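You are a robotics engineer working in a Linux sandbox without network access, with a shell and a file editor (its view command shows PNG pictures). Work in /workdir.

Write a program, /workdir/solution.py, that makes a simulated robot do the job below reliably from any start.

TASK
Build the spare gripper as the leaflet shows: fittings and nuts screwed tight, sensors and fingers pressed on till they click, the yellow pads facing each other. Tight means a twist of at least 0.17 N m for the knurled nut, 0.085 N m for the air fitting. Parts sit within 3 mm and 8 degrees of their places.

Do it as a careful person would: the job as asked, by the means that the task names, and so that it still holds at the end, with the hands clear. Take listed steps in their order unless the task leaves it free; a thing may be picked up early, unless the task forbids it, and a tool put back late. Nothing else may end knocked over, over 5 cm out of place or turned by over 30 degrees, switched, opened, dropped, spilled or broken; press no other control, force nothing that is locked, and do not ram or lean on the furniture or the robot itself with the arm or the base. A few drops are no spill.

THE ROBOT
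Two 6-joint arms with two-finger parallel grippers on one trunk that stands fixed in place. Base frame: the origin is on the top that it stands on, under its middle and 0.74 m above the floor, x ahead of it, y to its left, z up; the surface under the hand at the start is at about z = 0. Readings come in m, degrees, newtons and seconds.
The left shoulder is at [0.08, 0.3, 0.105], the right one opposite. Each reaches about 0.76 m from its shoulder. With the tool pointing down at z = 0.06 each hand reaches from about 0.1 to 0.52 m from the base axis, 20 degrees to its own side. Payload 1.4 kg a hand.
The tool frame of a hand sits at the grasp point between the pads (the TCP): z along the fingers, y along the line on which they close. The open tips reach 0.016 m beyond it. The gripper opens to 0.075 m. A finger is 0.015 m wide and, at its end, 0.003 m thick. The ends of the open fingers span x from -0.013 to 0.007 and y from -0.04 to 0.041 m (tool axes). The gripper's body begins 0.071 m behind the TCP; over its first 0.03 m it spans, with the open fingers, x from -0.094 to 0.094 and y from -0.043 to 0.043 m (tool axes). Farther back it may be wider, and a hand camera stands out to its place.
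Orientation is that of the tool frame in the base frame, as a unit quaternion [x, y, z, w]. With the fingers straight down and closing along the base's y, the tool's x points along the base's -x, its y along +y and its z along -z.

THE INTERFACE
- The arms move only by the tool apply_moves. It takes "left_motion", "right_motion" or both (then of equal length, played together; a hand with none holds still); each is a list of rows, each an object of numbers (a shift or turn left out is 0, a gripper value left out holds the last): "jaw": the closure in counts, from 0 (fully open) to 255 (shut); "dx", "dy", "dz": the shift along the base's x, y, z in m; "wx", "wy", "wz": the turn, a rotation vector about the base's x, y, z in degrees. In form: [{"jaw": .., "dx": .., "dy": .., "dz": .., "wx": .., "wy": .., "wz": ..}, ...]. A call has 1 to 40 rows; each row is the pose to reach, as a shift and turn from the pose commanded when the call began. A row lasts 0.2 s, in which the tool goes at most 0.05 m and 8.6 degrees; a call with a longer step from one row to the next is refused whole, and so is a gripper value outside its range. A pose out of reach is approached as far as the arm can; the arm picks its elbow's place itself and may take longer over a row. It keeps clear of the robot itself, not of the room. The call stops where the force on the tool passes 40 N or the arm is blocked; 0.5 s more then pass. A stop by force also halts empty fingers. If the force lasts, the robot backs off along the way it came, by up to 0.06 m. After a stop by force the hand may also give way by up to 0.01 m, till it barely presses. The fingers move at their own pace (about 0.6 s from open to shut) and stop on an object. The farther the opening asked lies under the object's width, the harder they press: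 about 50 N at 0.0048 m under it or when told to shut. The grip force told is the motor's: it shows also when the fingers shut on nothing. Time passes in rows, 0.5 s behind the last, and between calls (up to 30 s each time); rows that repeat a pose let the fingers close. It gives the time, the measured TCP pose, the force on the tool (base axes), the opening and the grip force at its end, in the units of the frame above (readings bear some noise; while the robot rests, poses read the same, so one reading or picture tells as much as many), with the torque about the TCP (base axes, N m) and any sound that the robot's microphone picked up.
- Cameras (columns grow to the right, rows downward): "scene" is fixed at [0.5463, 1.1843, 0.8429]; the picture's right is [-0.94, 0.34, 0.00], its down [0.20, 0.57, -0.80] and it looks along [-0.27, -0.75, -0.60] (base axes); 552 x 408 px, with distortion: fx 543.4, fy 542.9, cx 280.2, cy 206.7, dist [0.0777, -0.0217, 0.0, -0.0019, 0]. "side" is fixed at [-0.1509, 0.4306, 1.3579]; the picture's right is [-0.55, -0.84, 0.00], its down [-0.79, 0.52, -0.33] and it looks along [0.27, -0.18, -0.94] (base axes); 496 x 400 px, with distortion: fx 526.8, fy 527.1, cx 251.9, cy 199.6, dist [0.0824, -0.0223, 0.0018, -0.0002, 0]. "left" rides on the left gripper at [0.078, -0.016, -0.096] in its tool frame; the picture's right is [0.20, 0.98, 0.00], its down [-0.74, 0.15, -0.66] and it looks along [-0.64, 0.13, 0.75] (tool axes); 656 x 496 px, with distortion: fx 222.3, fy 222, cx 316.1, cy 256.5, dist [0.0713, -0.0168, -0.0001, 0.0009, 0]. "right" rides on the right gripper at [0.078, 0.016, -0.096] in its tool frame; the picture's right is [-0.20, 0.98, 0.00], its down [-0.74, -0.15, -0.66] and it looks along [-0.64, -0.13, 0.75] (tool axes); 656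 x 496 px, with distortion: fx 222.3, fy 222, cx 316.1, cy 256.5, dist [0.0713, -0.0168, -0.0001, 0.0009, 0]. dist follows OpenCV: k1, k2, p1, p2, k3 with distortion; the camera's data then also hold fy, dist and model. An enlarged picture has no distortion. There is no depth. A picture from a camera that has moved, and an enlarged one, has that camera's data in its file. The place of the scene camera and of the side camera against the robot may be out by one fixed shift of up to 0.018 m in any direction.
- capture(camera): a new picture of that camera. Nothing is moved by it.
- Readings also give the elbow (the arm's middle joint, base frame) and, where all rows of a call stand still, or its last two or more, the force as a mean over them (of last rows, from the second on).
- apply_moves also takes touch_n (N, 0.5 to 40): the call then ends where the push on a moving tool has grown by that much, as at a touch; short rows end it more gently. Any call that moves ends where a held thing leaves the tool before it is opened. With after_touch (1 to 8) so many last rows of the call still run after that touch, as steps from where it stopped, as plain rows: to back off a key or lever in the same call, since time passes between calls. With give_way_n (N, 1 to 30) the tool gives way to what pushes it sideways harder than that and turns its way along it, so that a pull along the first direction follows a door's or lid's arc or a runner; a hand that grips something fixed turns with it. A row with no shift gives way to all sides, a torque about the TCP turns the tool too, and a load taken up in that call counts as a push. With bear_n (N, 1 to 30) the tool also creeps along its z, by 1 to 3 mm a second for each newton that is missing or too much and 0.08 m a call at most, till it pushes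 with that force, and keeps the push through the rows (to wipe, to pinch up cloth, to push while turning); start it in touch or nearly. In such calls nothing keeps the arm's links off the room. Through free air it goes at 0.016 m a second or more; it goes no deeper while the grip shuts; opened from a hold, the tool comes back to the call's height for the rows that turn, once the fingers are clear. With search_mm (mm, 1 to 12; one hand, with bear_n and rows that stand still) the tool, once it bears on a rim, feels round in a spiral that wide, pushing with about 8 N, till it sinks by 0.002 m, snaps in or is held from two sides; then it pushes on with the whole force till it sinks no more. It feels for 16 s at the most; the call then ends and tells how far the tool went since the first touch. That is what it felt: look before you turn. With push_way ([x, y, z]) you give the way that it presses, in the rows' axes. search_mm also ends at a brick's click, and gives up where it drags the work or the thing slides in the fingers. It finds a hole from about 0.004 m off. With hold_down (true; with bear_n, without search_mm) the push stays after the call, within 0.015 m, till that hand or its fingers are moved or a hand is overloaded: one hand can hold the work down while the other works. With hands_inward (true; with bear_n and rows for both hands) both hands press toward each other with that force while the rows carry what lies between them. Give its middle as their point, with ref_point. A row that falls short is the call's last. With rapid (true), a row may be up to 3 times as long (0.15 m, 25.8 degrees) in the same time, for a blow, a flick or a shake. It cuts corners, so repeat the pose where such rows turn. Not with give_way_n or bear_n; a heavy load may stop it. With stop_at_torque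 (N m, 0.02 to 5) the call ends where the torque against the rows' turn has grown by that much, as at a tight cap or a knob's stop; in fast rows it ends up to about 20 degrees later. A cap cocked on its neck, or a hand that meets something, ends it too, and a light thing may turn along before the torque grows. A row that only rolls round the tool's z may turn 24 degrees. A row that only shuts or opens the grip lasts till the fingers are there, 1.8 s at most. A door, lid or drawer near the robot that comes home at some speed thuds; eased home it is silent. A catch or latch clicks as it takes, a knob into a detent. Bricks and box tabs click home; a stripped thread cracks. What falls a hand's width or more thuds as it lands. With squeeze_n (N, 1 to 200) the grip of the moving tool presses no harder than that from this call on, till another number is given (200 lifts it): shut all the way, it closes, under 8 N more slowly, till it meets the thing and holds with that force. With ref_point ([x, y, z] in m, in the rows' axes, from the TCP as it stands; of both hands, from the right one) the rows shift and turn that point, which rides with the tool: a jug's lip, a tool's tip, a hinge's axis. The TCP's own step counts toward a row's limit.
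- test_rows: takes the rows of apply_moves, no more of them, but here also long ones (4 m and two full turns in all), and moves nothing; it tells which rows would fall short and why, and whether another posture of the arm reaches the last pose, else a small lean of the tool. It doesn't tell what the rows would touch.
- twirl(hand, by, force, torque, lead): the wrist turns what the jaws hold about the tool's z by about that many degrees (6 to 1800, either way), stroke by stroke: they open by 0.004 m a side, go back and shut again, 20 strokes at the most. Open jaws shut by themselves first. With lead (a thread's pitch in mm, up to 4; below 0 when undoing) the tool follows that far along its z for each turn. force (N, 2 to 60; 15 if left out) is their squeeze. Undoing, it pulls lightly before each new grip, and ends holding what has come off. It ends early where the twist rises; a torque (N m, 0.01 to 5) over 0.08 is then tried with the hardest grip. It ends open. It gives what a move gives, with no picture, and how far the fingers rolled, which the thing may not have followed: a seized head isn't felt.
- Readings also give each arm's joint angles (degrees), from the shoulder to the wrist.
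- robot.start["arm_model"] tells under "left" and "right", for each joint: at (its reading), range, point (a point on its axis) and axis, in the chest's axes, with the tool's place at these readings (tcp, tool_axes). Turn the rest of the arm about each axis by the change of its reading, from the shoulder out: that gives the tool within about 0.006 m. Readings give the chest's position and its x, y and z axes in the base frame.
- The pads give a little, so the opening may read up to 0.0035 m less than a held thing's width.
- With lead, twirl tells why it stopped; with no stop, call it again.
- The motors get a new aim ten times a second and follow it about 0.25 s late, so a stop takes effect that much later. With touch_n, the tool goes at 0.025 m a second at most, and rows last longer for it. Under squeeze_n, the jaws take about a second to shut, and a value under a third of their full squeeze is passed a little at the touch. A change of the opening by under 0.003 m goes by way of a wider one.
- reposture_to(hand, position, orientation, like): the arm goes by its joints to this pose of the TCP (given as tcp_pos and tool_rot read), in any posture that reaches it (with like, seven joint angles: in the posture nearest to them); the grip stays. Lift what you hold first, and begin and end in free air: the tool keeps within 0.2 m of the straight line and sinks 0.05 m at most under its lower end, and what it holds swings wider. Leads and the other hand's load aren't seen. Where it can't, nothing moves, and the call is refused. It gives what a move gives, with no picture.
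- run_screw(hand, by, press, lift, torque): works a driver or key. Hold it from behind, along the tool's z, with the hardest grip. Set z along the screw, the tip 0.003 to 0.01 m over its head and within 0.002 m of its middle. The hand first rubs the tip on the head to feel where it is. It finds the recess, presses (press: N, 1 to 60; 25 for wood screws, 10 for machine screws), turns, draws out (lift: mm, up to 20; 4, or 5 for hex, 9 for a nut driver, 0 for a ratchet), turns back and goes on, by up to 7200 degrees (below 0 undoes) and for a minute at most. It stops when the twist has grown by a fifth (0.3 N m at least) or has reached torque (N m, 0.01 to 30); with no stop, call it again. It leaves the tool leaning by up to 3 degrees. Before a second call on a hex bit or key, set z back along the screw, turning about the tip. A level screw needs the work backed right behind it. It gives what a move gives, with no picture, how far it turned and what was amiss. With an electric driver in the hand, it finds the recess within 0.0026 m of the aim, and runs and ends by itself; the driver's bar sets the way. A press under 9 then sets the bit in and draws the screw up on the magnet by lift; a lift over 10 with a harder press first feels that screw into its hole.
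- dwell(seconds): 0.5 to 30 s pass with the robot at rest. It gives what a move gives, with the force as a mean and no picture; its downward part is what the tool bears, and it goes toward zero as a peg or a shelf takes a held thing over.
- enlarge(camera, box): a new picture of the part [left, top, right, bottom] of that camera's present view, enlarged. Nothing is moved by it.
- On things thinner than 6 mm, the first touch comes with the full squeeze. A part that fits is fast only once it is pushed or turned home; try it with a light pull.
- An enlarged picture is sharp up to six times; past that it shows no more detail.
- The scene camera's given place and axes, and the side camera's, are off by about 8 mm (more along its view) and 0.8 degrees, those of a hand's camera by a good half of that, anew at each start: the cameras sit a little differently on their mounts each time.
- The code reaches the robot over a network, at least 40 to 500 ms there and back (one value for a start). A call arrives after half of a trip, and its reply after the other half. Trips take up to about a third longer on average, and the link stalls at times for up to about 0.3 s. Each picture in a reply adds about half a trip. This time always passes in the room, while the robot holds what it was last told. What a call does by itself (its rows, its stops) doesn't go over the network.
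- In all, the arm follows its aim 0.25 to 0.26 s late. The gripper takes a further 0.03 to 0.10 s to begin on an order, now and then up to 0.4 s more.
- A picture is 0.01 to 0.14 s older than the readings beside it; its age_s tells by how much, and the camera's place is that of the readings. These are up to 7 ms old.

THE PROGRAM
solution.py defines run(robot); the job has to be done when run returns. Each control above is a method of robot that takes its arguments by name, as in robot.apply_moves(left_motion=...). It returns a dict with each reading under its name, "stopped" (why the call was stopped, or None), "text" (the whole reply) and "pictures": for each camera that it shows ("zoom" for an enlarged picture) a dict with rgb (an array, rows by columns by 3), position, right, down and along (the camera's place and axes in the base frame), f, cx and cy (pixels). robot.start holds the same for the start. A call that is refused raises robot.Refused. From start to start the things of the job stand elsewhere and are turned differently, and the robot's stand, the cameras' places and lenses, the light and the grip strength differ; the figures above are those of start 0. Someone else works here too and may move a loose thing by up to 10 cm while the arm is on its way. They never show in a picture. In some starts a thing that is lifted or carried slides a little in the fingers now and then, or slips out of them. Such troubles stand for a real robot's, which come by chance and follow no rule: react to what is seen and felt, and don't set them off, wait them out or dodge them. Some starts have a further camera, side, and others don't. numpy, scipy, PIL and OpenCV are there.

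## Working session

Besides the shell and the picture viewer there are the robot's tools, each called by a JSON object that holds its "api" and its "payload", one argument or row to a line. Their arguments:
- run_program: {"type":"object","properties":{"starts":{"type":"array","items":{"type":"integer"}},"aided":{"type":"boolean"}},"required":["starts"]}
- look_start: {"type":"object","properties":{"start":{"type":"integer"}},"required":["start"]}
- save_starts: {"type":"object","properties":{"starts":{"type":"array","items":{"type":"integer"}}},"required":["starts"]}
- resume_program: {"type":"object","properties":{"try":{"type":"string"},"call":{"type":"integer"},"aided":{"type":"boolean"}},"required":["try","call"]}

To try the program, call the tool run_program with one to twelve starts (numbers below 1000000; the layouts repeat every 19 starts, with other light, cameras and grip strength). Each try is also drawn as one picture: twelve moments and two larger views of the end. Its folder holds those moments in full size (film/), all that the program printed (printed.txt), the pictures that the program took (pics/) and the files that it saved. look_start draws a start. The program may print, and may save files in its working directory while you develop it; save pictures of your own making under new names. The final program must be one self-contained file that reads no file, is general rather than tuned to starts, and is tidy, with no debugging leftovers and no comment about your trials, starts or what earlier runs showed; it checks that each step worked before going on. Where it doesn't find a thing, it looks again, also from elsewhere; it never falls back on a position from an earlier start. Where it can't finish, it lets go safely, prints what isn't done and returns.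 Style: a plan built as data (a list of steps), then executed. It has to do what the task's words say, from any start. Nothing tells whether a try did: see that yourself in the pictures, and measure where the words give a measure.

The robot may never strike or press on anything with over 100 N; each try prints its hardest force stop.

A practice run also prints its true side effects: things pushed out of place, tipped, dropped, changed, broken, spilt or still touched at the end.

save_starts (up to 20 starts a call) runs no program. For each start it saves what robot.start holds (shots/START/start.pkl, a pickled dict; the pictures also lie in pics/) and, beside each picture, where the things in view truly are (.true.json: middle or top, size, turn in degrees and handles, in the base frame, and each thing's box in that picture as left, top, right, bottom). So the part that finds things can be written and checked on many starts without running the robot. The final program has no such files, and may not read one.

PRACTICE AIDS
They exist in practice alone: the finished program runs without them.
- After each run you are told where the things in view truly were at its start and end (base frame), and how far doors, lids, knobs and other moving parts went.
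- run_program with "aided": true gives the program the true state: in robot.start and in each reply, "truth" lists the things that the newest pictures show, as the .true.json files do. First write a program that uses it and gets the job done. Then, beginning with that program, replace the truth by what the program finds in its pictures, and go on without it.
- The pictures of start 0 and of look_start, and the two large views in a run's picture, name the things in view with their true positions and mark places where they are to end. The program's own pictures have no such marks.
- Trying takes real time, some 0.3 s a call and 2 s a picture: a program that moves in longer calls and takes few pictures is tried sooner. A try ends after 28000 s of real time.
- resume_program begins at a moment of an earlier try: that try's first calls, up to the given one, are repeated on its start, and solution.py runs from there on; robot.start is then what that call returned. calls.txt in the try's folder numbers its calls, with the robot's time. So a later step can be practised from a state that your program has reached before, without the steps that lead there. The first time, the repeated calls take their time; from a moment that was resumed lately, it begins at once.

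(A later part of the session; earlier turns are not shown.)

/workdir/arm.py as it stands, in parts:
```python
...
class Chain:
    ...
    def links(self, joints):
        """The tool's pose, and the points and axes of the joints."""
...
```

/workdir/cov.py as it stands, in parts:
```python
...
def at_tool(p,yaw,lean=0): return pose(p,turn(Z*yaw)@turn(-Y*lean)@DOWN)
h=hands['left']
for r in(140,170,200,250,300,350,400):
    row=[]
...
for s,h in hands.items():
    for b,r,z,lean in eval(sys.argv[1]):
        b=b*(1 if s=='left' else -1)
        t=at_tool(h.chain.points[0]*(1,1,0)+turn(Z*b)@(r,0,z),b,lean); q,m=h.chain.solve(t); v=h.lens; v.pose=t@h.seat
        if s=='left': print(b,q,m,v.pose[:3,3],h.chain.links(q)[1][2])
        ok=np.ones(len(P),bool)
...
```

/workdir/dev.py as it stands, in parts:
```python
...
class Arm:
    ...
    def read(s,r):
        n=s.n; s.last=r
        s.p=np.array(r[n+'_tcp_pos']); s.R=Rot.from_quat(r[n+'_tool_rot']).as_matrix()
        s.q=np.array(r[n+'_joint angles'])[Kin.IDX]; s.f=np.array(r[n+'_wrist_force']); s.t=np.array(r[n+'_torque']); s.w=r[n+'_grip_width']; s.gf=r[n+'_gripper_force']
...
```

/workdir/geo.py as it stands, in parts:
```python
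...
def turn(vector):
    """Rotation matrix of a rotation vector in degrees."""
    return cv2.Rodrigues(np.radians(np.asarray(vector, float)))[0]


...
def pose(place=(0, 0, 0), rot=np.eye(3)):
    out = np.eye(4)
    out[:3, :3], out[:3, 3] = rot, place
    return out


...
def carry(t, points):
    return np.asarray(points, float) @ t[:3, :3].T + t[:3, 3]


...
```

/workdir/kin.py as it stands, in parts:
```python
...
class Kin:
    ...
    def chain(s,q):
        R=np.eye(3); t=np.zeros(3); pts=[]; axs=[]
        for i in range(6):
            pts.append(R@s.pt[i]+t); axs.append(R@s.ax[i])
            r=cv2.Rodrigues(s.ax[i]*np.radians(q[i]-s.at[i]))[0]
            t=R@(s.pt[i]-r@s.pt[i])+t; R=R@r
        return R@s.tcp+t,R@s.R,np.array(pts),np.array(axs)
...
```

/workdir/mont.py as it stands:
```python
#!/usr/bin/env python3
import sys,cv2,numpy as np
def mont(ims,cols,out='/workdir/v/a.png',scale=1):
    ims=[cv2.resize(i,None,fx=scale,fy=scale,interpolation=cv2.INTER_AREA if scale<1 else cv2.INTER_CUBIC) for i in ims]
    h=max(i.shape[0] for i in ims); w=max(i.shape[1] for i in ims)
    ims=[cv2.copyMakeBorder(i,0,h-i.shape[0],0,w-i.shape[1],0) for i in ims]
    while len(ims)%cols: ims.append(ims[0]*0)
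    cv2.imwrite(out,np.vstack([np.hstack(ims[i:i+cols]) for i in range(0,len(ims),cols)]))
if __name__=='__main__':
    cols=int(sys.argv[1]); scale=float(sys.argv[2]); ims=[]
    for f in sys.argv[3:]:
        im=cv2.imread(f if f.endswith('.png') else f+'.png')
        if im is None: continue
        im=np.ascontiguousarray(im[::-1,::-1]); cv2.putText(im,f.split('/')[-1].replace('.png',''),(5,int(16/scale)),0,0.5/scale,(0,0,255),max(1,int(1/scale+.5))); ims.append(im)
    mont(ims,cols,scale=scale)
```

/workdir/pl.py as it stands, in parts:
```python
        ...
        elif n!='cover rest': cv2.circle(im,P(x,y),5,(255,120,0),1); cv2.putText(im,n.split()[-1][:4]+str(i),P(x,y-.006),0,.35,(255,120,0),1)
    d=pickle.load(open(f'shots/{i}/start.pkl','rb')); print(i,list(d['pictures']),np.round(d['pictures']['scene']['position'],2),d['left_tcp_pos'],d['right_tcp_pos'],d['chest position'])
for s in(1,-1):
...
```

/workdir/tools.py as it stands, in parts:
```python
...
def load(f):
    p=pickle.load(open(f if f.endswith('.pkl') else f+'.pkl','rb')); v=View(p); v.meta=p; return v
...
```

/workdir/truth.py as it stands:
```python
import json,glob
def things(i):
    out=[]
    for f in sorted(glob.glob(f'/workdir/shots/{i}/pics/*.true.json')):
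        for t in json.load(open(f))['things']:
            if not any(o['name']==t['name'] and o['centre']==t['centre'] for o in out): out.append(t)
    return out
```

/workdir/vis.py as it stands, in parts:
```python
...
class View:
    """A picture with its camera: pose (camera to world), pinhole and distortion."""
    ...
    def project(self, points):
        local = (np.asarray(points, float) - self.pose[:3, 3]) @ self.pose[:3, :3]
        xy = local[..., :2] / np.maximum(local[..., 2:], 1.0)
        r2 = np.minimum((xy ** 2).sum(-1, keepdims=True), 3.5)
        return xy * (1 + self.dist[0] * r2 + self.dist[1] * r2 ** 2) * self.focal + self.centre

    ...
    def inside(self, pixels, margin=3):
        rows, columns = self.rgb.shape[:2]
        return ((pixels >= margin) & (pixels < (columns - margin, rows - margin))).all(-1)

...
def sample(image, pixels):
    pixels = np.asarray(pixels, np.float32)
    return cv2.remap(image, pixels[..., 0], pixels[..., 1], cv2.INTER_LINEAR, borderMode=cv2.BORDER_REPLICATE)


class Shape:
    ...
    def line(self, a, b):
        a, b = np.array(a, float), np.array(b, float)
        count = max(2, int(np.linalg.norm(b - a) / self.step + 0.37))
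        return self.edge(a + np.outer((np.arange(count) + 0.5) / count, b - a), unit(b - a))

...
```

View /workdir/v/a.png

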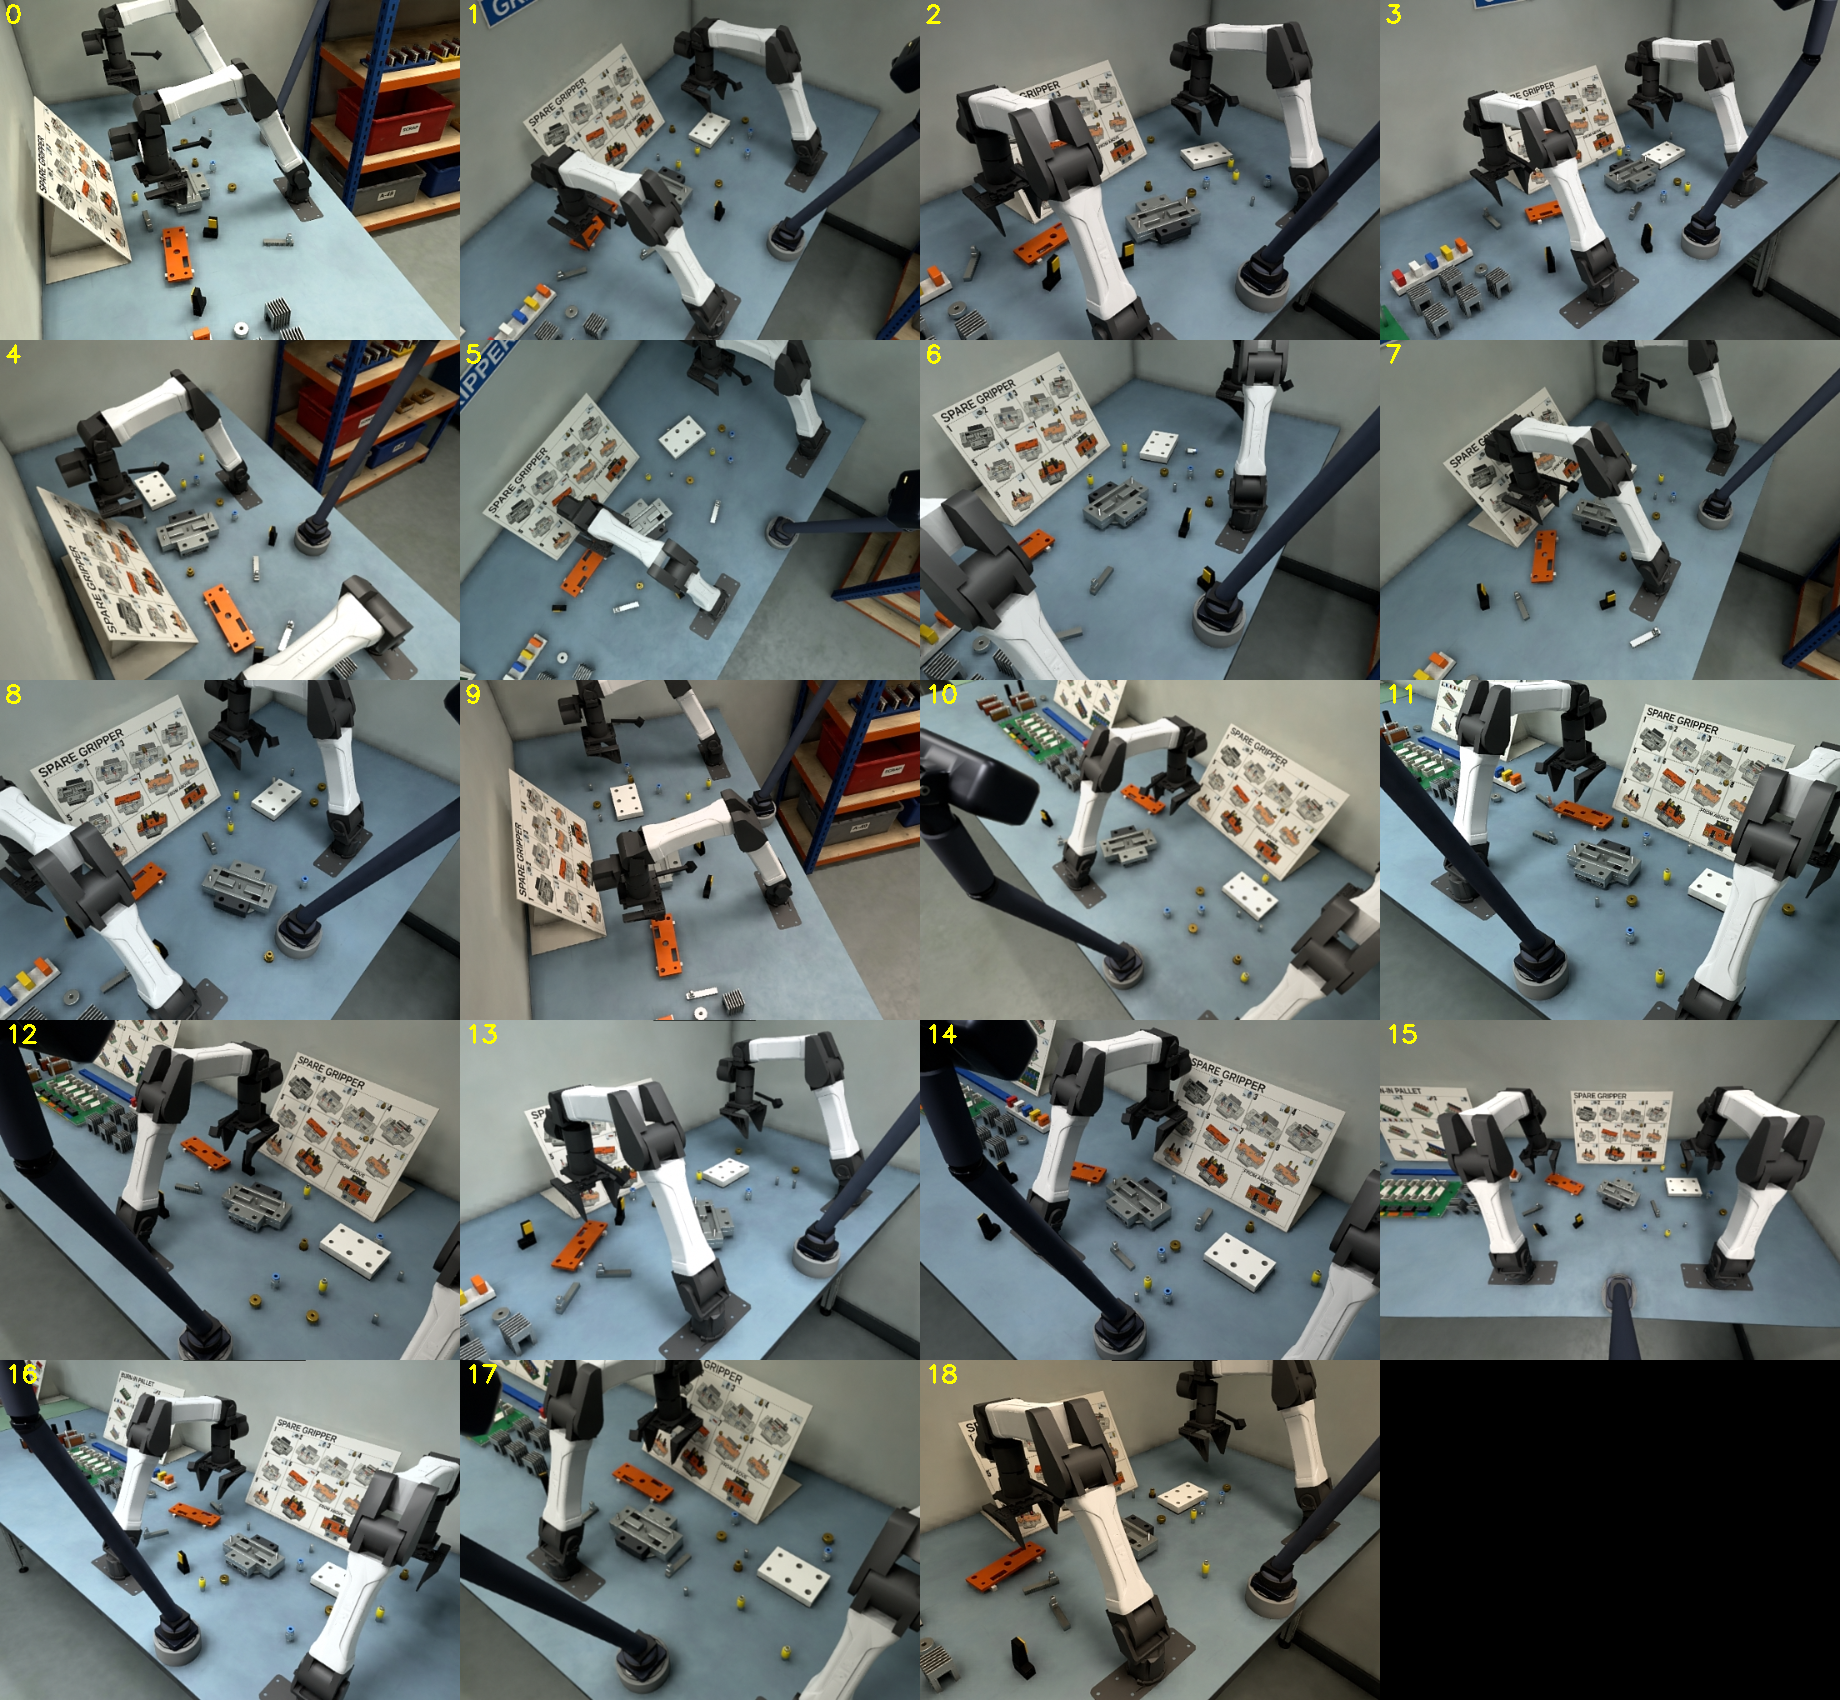

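```bash
cd /workdir && python3 - <<'EOF'
import pickle,cv2,numpy as np
from mont import mont
from vis import *
ims=[]
xs,ys=np.meshgrid(np.arange(900,-250,-5.),np.arange(900,-1100,-5.),indexing='ij'); P=np.stack([xs,ys,0*xs],-1)
for i in range(19):
    d=pickle.load(open(f'shots/{i}/start.pkl','rb')); im=np.zeros(P.shape,np.uint8)
    for c in('side','scene'):
        v=View(d['pictures'][c]); px=v.project(P); ok=v.inside(px,0); a=sample(v.rgb,px)[:,:,::-1]; im[ok]=(255*(a[ok]/255.)**.7).astype(np.uint8)
    for y in(-800,-700,-600,600): cv2.line(im,((900-y)//5,0),((900-y)//5,230),(0,0,255) if abs(y)==600 else (0,255,0),1)
    for x in(500,600,700): cv2.line(im,(0,(900-x)//5),(400,(900-x)//5),(0,255,255),1)
    cv2.putText(im,str(i),(5,22),0,.8,(0,255,255),2); ims.append(im)
mont(ims,4,scale=1.15)
EOF
```

```text
(no output)
```

View /workdir/v/a.png

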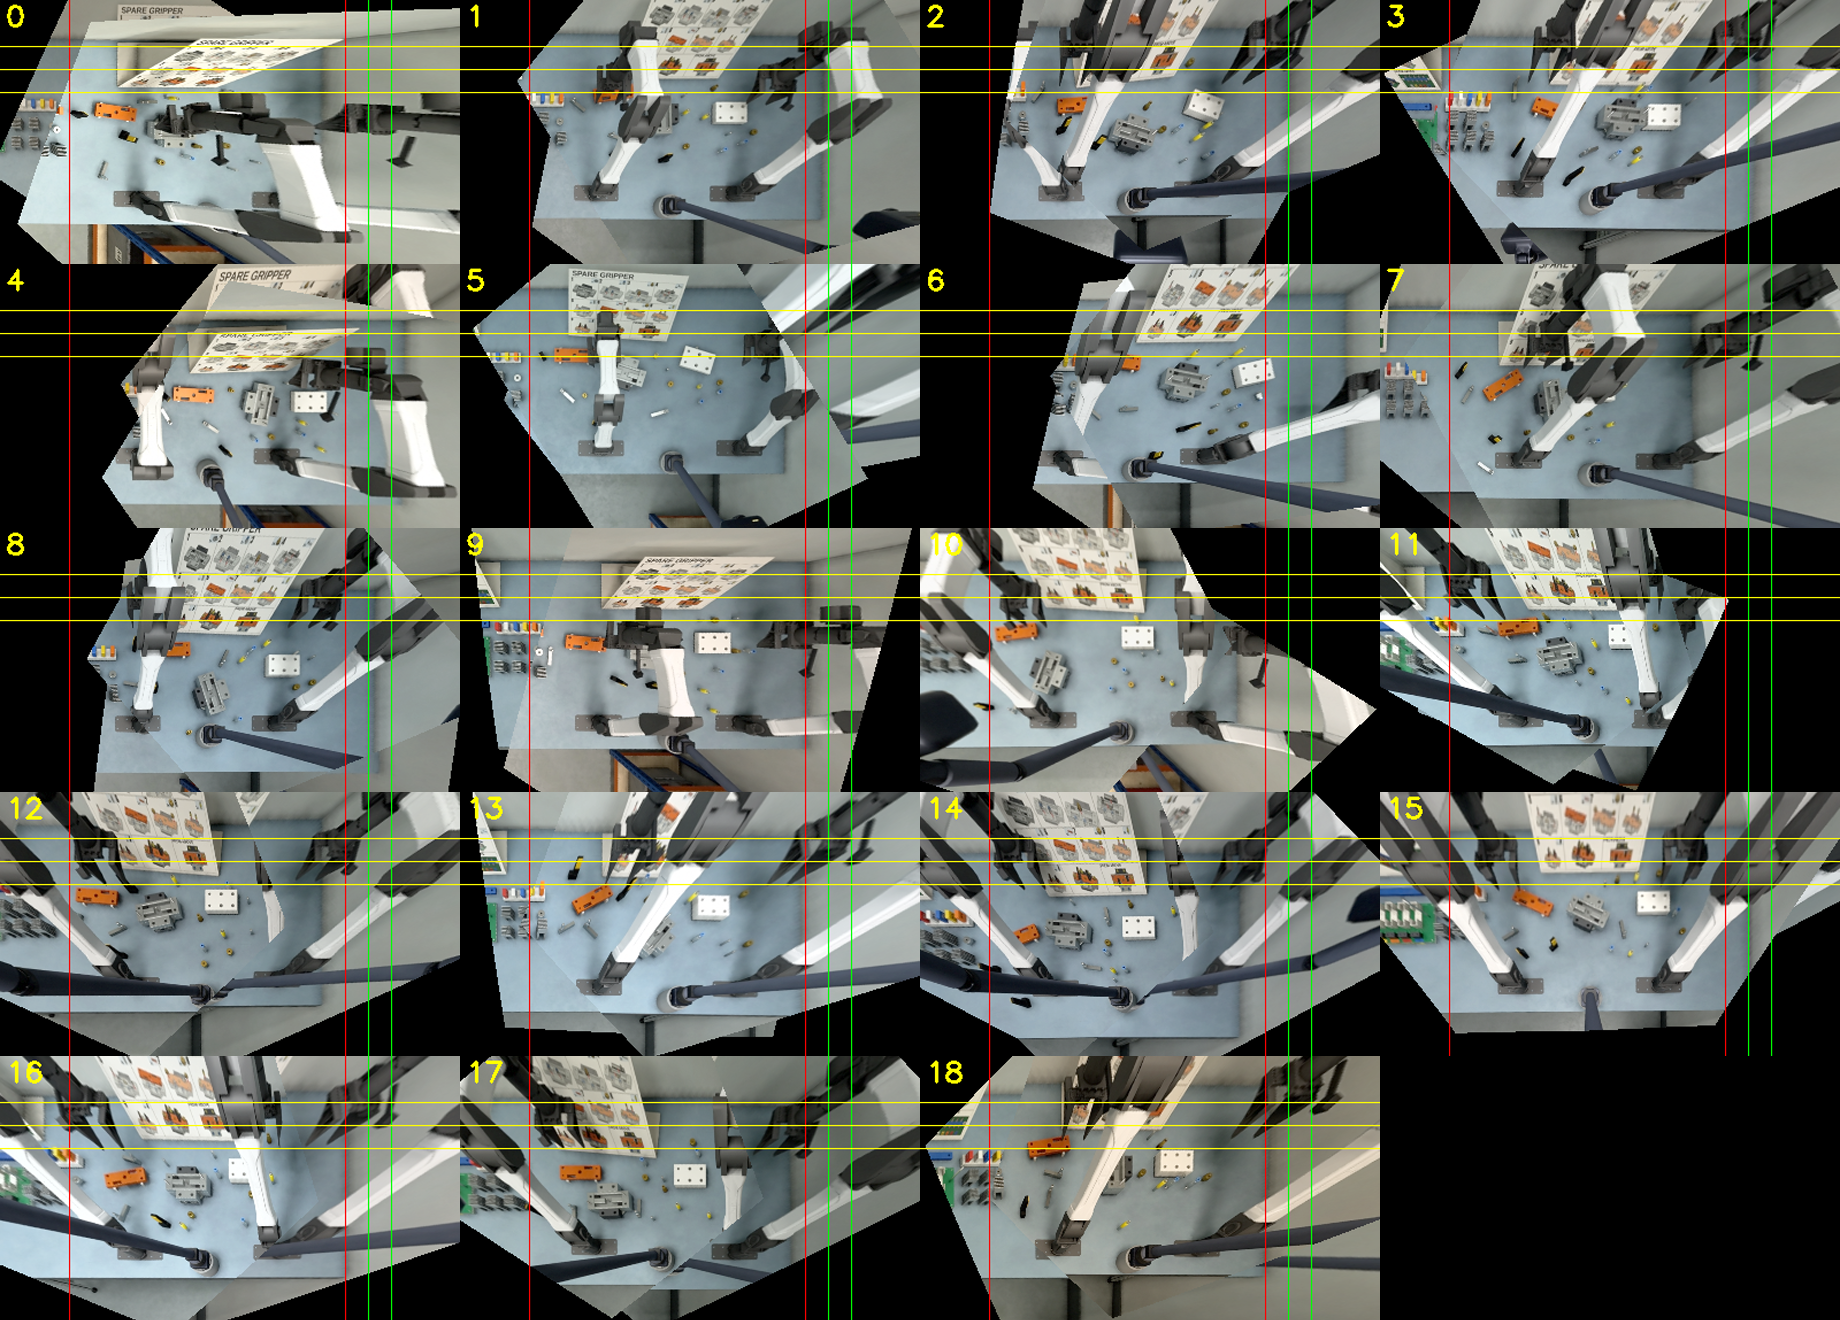

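```bash
cd /workdir
python3 - <<'EOF'
s=open('/workdir/cov.py').read()
a=s.index("for r in(140"); b=s.index("xs,ys=")
s=s[:a]+s[b:]
s=s.replace("""    for b,r,z,lean in eval(sys.argv[1]):
        b=b*(1 if s=='left' else -1)
        t=at_tool(h.chain.points[0]*(1,1,0)+turn(Z*b)@(r,0,z),b,lean);""","""    for x,y,z,b,lean in eval(sys.argv[1]):
        k=(1 if s=='left' else -1)
        t=at_tool((x,y*k,z),b*k,lean);""").replace("print(b,q,m,v.pose[:3,3],h.chain.links(q)[1][2])","print(b,q,round(m,1),v.pose[:3,3],'body',carry(t,[(a,c,e) for a in(-94,7) for c in(-50,50) for e in(-52,-100)]).max(0),'wrist',h.chain.links(q)[1][4])")
open('/workdir/cov.py','w').write(s)
EOF
python3 cov.py "[(360,290,235,0,20),(350,290,200,70,20),(190,320,170,110,15),(235,300,170,0,4),(215,170,180,-40,6),(180,130,190,-100,12),(340,130,235,-25,20)]" "(108,0,548,333)"; df -h /workdir | tail -1
```

```text
0 [ 2.   2.4 76.3 81.3 90.7  1.9] 6.7 [253.8 274.  298.7] body [430.5 340.  361.1] wrist [381.6 288.7 419.8]
70 [  5.    4.   82.1  88.5 109.3  74. ] -0.5 [328.7 184.7 263.7] body [421.1 373.4 326.1] wrist [383.9 272.1 375. ]
110 [ -8.5 -28.1 113.9  97.3 104.7 101.9] -9.3 [239.3 231.3 242.7] body [248.1 409.8 290.9] wrist [229.2 325.4 339.9]
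0 [  0.  -14.2 106.1  84.1  90.    0. ] 3.9 [150.5 284.  260.5] body [325.1 350.  276.3] wrist [306.7 300.  341.7]
-40 [ 40.   -9.7 100.1  83.6  90.    0. ] 4.4 [137.6 214.1 267.5] body [314.6 219.5 289.3] wrist [265.3 127.8 354.1]
-100 [ 56.4 -12.8  99.9  84.2  81.8 -42.9] 3.8 [181.  227.6 267.9] body [234.  165.9 307.4] wrist [200.2  89.1 367.8]
-25 [31.6  8.7 69.3 82.2 92.3  6.2] 5.8 [237.  160.4 298.7] body [425.1 192.5 361.1] wrist [357.6 117.1 419.7]
/dev/vda        252G  1.7G   80G   3% /
```

View /workdir/v/a.png

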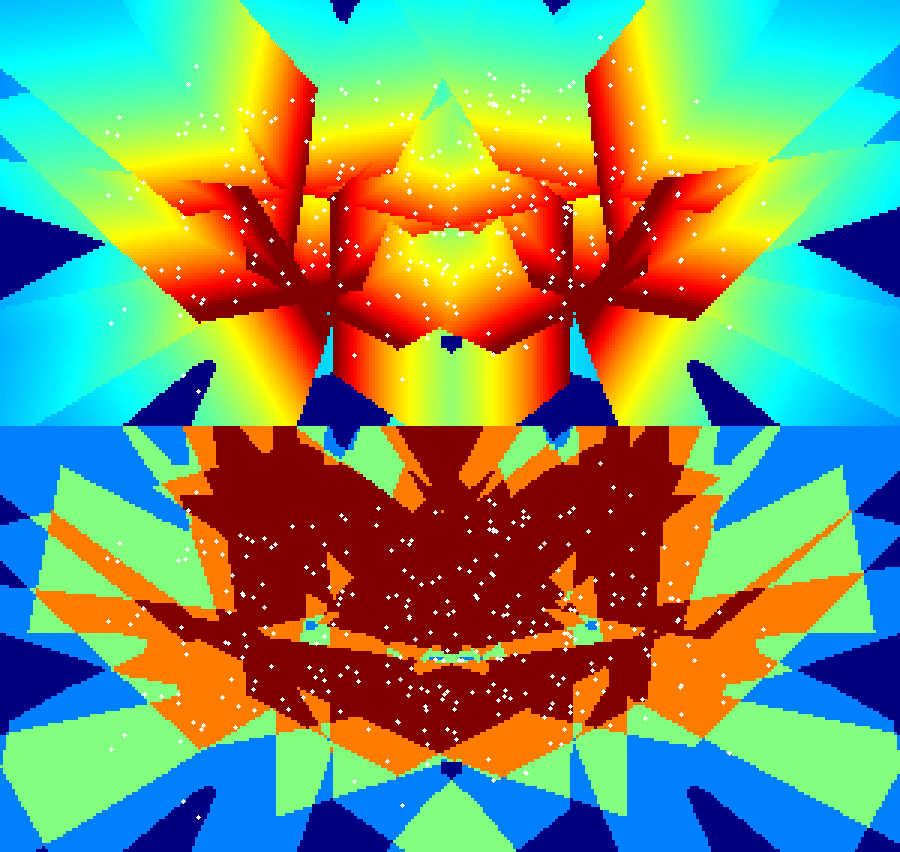

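```bash
cd /workdir && ls && wc -l *.py
```

```text
an1.py
arm.py
cal1.py
cal2.py
cam.py
cov.py
debug.py
dev.py
e1.py
fc.py
ff.py
ff2.py
fh.pkl
fh.py
fh2.pkl
fh2.py
fp.py
geo.py
hand.py
kin.py
mk.py
mk.sh
modules.txt
mont.py
pg.pkl
pg.py
pics
pl.py
rect.py
runs
shapes.py
shots
show.py
solution.py
start0
tools.py
truth.py
v
vis.py
x0.py
x1.py
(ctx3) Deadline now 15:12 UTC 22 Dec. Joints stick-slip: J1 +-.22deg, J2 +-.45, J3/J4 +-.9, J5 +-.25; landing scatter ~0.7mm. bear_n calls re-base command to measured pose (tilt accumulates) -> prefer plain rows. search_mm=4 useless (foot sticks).
Fitting in 009 was just on the rim (1.5-2mm off: vision bias along line of sight from model scale). TOP=38.
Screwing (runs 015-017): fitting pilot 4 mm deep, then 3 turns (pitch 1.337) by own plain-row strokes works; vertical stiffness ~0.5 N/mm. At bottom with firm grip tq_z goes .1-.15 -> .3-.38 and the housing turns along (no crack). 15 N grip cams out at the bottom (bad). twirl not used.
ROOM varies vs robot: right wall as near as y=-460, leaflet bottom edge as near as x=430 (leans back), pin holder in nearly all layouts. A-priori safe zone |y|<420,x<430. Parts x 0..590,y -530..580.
    10 an1.py
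    47 arm.py
    32 cal1.py
    20 cal2.py
    19 cam.py
    27 cov.py
    50 debug.py
    67 dev.py
    17 e1.py
    19 fc.py
    21 ff.py
    33 ff2.py
    26 fh.py
     5 fh2.py
    46 fp.py
    61 geo.py
   196 hand.py
    34 kin.py
     7 mk.py
    15 mont.py
    31 pg.py
    20 pl.py
    17 rect.py
    89 shapes.py
    13 show.py
   742 solution.py
    38 tools.py
     7 truth.py
   212 vis.py
    66 x0.py
    10 x1.py
  1997 total
```

```bash
cd /workdir && cat geo.py vis.py
```

```text
import cv2
import numpy as np
from scipy.spatial import ConvexHull
from scipy.spatial.transform import Rotation

X, Y, Z = np.eye(3)


def unit(v):
    return np.asarray(v, float) / max(np.linalg.norm(v), 1e-12)


def turn(vector):
    """Rotation matrix of a rotation vector in degrees."""
    return cv2.Rodrigues(np.radians(np.asarray(vector, float)))[0]


def angles(rot):
    """Rotation vector in degrees of a rotation matrix."""
    return np.degrees(Rotation.from_matrix(rot[:3, :3]).as_rotvec())


def pose(place=(0, 0, 0), rot=np.eye(3)):
    out = np.eye(4)
    out[:3, :3], out[:3, 3] = rot, place
    return out


def flat(x, y, z=0.0, yaw=0.0):
    return pose((x, y, z), turn(Z * yaw))


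def inv(t):
    return pose(-t[:3, :3].T @ t[:3, 3], t[:3, :3].T)


def carry(t, points):
    return np.asarray(points, float) @ t[:3, :3].T + t[:3, 3]


def nudge(t, step):
    """The pose shifted by step[:3] and turned about its own origin by step[3:], in outer axes."""
    return pose(t[:3, 3] + step[:3], turn(step[3:]) @ t[:3, :3])


def gap(a, b):
    """The step that nudges pose b onto pose a."""
    return np.r_[a[:3, 3] - b[:3, 3], angles(a[:3, :3] @ b[:3, :3].T)]


def wrap(angle, period=360):
    return (angle + period / 2) % period - period / 2


def yaw_of(t):
    return np.degrees(np.arctan2(t[1, 0] - t[0, 1], t[0, 0] + t[1, 1]))


def squared(matrix):
    u, _, vt = np.linalg.svd(matrix)
    return u @ vt
from geo import *


class View:
    """A picture with its camera: pose (camera to world), pinhole and distortion."""

    def __init__(self, picture):
        self.rgb = picture.get("rgb")
        axes = np.array([picture["right"], picture["down"], picture["along"]], float).T
        self.pose = pose(np.array(picture["position"]) * 1000, squared(axes))
        self.focal = np.array([picture["f"], picture.get("fy", picture["f"])])
        self.centre = np.array([picture["cx"], picture["cy"]])
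        self.dist = np.array(picture.get("dist", np.zeros(5)), float)
        self._tones = {}

    def project(self, points):
        local = (np.asarray(points, float) - self.pose[:3, 3]) @ self.pose[:3, :3]
        xy = local[..., :2] / np.maximum(local[..., 2:], 1.0)
        r2 = np.minimum((xy ** 2).sum(-1, keepdims=True), 3.5)
        return xy * (1 + self.dist[0] * r2 + self.dist[1] * r2 ** 2) * self.focal + self.centre

    def ray(self, pixels):
        seen = xy = (np.asarray(pixels, float) - self.centre) / self.focal
        for _ in range(6):
            r2 = np.minimum((xy ** 2).sum(-1, keepdims=True), 3.5)
            xy = seen / (1 + self.dist[0] * r2 + self.dist[1] * r2 ** 2)
        return np.concatenate([xy, np.ones_like(xy[..., :1])], -1) @ self.pose[:3, :3].T

    def hit(self, pixels, height=0.0):
        ray = self.ray(pixels)
        return self.pose[:3, 3] + ray * (height - self.pose[2, 3]) / np.minimum(ray[..., 2:], -1e-3)

    def inside(self, pixels, margin=3):
        rows, columns = self.rgb.shape[:2]
        return ((pixels >= margin) & (pixels < (columns - margin, rows - margin))).all(-1)

    def scale(self, point):
        """Pixels per mm at a point."""
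        return self.focal[0] / ((point - self.pose[:3, 3]) @ self.pose[:3, 2])

    def tones(self, blur=1.0):
        """Log colours, so that contrast doesn't depend on the light."""
        if blur not in self._tones:
            smooth = cv2.GaussianBlur(self.rgb.astype(np.float32), (0, 0), blur)
            self._tones[blur] = np.log(smooth + 0.3 * np.median(self.rgb) + 5).astype(np.float32)
        return self._tones[blur]


def sample(image, pixels):
    pixels = np.asarray(pixels, np.float32)
    return cv2.remap(image, pixels[..., 0], pixels[..., 1], cv2.INTER_LINEAR, borderMode=cv2.BORDER_REPLICATE)


class Shape:
    """A part as the camera sees it: edges, round walls and convex solids that hide what is behind."""

    def __init__(self, step=1.5):
        self.step = step
        self.points, self.tangents = np.zeros((0, 3)), np.zeros((0, 3))
        self.walls, self.solids = [], []

    def edge(self, points, tangents):
        self.points = np.r_[self.points, points]
        self.tangents = np.r_[self.tangents, np.broadcast_to(tangents, np.shape(points))]
        return self

    def line(self, a, b):
        a, b = np.array(a, float), np.array(b, float)
        count = max(2, int(np.linalg.norm(b - a) / self.step + 0.37))
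        return self.edge(a + np.outer((np.arange(count) + 0.5) / count, b - a), unit(b - a))

    def loop(self, corners):
        for a, b in zip(corners, np.roll(corners, 1, 0)):
            self.line(a, b)
        return self

    def ring(self, radius, z, x=0.0, y=0.0):
        phi = np.linspace(0, 2 * np.pi, max(32, int(2 * np.pi * radius / self.step + 0.37)), endpoint=False)
        c, s = np.cos(phi), np.sin(phi)
        return self.edge(np.c_[x + radius * c, y + radius * s, z + 0 * c], np.c_[-s, c, 0 * c])

    def solid(self, corners):
        hull = ConvexHull(corners)
        self.solids.append((np.array(corners, float), np.unique(hull.equations.round(6), axis=0)))
        return self

    def block(self, x0, x1, y0, y1, z0, z1, edges=""):
        """A box; edges tells which of its top, bottom and side edges show."""
        plan = [(x0, y0), (x1, y0), (x1, y1), (x0, y1)]
        top, bottom = ([(x, y, z) for x, y in plan] for z in (z1, z0))
        if "t" in edges:
            self.loop(top)
        if "b" in edges:
            self.loop(bottom)
        if "s" in edges:
            for a, b in zip(top, bottom):
                self.line(a, b)
        return self.solid(top + bottom)

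    def barrel(self, radius, z0, z1, x=0.0, y=0.0, edges="s"):
        """An upright cylinder; edges as for a block."""
        if "t" in edges:
            self.ring(radius, z1, x, y)
        if "b" in edges:
            self.ring(radius, z0, x, y)
        if "s" in edges:
            count = max(2, int((z1 - z0) / self.step + 0.37))
            self.walls += [(x, y, z0 + (z1 - z0) * (i + 0.5) / count, radius) for i in range(count)]
        phi = np.linspace(0, 2 * np.pi, 16, endpoint=False)
        return self.solid([(x + radius * np.cos(p), y + radius * np.sin(p), z) for p in phi for z in (z0, z1)])

    def outline(self, eye):
        """All edge points and tangents, with those of the round walls as seen from eye."""
        if not self.walls:
            return self.points, self.tangents
        walls = np.array(self.walls)
        away = eye[:2] - walls[:, :2]
        bearing = np.arctan2(away[:, 1], away[:, 0])
        spread = np.arccos(np.clip(walls[:, 3] / np.linalg.norm(away, axis=1), 0, 1))
        rims = [walls[:, :3] + walls[:, 3:] * np.c_[np.cos(phi), np.sin(phi), 0 * phi]
                for phi in (bearing - spread, bearing + spread)]
        return np.vstack([self.points] + rims), np.r_[self.tangents, np.tile(Z, (2 * len(walls), 1))]

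    def hides(self, eye, points, grow=-0.25):
        """Which of the points lie behind or in a solid, each grown by so much."""
        hidden = np.zeros(len(points), bool)
        for _, planes in self.solids:
            room = -(planes[:, :3] @ eye + planes[:, 3] - grow)
            rate = (points - eye) @ planes[:, :3].T
            reach = room / np.where(np.abs(rate) < 1e-9, 1e-9, rate)
            enter = np.where(rate < 0, reach, 0).max(1)
            leave = np.where(rate >= 0, reach, 1).min(1)
            hidden |= enter < np.minimum(leave, 1)
        return hidden


class Edges:
    """The edges of a shape at a pose in one view, with the contrast found across each."""

    def __init__(self, view, shape, at, reach, screens=(), blur=1.0):
        eye = view.pose[:3, 3]
        local_eye = carry(inv(at), eye)
        points, tangents = shape.outline(local_eye)
        world = carry(at, points)
        pixels = view.project(world)
        along = view.project(carry(at, points + 0.1 * tangents)) - pixels
        length = np.linalg.norm(along, axis=1)
        keep = view.inside(pixels) & (length > 0.02 * view.scale(at[:3, 3]))
        keep[keep] = ~shape.hides(local_eye, points[keep])
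        for other, where, grow in screens:
            back = inv(where)
            keep[keep] = ~other.hides(carry(back, eye), carry(back, world[keep]), grow)
        self.view, self.keep, self.points, self.pixels = view, keep, points[keep], pixels[keep]
        along = along[keep] / length[keep, None]
        self.normals = along[:, ::-1] * (1, -1)
        self.offsets = np.arange(-reach, reach + 0.01, 0.5 * blur)
        self.contrast = np.zeros((len(along), len(self.offsets)))
        if len(along):
            steps = np.arange(-2, len(self.offsets) + 2) * 0.5 * blur - reach
            across = self.pixels[:, None] + steps[:, None] * self.normals[:, None]
            tones = sum(sample(view.tones(blur), across + k * blur * along[:, None]) for k in (-1.5, 0, 1.5)) / 3
            rise = np.sqrt(((tones[:, 3:] - tones[:, :-3]) ** 2).mean(-1))
            rise = (rise[:, 1:] + rise[:, :-1]) / 2
            self.peaks(rise)

    def peaks(self, rise):
        """Keeps the local maxima of the contrast, placed to a fraction of a step."""
        left, mid, right = rise[:, :-2], rise[:, 1:-1], rise[:, 2:]
        top = (mid > left) & (mid >= right)
        shift = 0.5 * (right - left) / np.maximum(2 * mid - left - right, 1e-6)
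        self.spots = self.offsets[1:-1] + np.where(top, shift, 0) * (self.offsets[1] - self.offsets[0])
        self.contrast = np.where(top, mid ** 2 / (mid ** 2 + 0.05 ** 2), 0)

    def offset(self, at):
        return ((self.view.project(carry(at, self.points)) - self.pixels) * self.normals).sum(1)

    def pull(self, now, width):
        """Where the picture's edges draw each point, and how firmly."""
        weight = self.contrast * np.exp(-0.5 * ((self.spots - now[:, None]) / width) ** 2)
        total = weight.sum(1)
        return (weight * self.spots).sum(1) / (total + 1e-9), total / (total + 0.3)

    def support(self, at, width=1.2):
        """For each point, how well a clear edge lies on it (0 to 1)."""
        return (self.contrast * np.exp(-0.5 * ((self.spots - self.offset(at)[:, None]) / width) ** 2)).max(1)


def fit(view, shape, start, spread, reach=4.0, screens=(), prior=None):
    """The pose near start whose edges match the picture, with its share of matched edges and its certainty.

    spread holds the expected error of the prior pose (mm and degrees, world axes); reach is the search width in mm.
    """
    prior = start if prior is None else prior
    stiffness = np.diag(1 / np.asarray(spread, float) ** 2)
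    at, width = start, max(reach * view.scale(start[:3, 3]) / 2, 1.5)
    while True:
        edges = Edges(view, shape, at, 3 * width + 2, screens, blur=2.0 if width > 8 else 1.0)
        if len(edges.points) < 10:
            return at, 0.0, stiffness
        base = edges.offset(at)
        slopes = np.array([edges.offset(nudge(at, 0.01 * e)) - base for e in np.eye(6)]).T / 0.01
        step, start_gap = np.zeros(6), gap(at, prior)
        for narrow in np.geomspace(1, 0.5, 6):
            now = slopes @ step
            goal, weight = edges.pull(now, max(width * narrow, 1.0))
            weight = weight / (max(width * narrow, 1.0) ** 2 + 1)
            certainty = slopes.T @ (slopes * weight[:, None]) + stiffness
            step += np.linalg.solve(certainty, slopes.T @ (weight * (goal - now)) - stiffness @ (start_gap + step))
        at = nudge(at, step)
        if width <= 1.5:
            return at, float(edges.support(at).mean()), certainty
        width = max(width / 2, 1.5)
```

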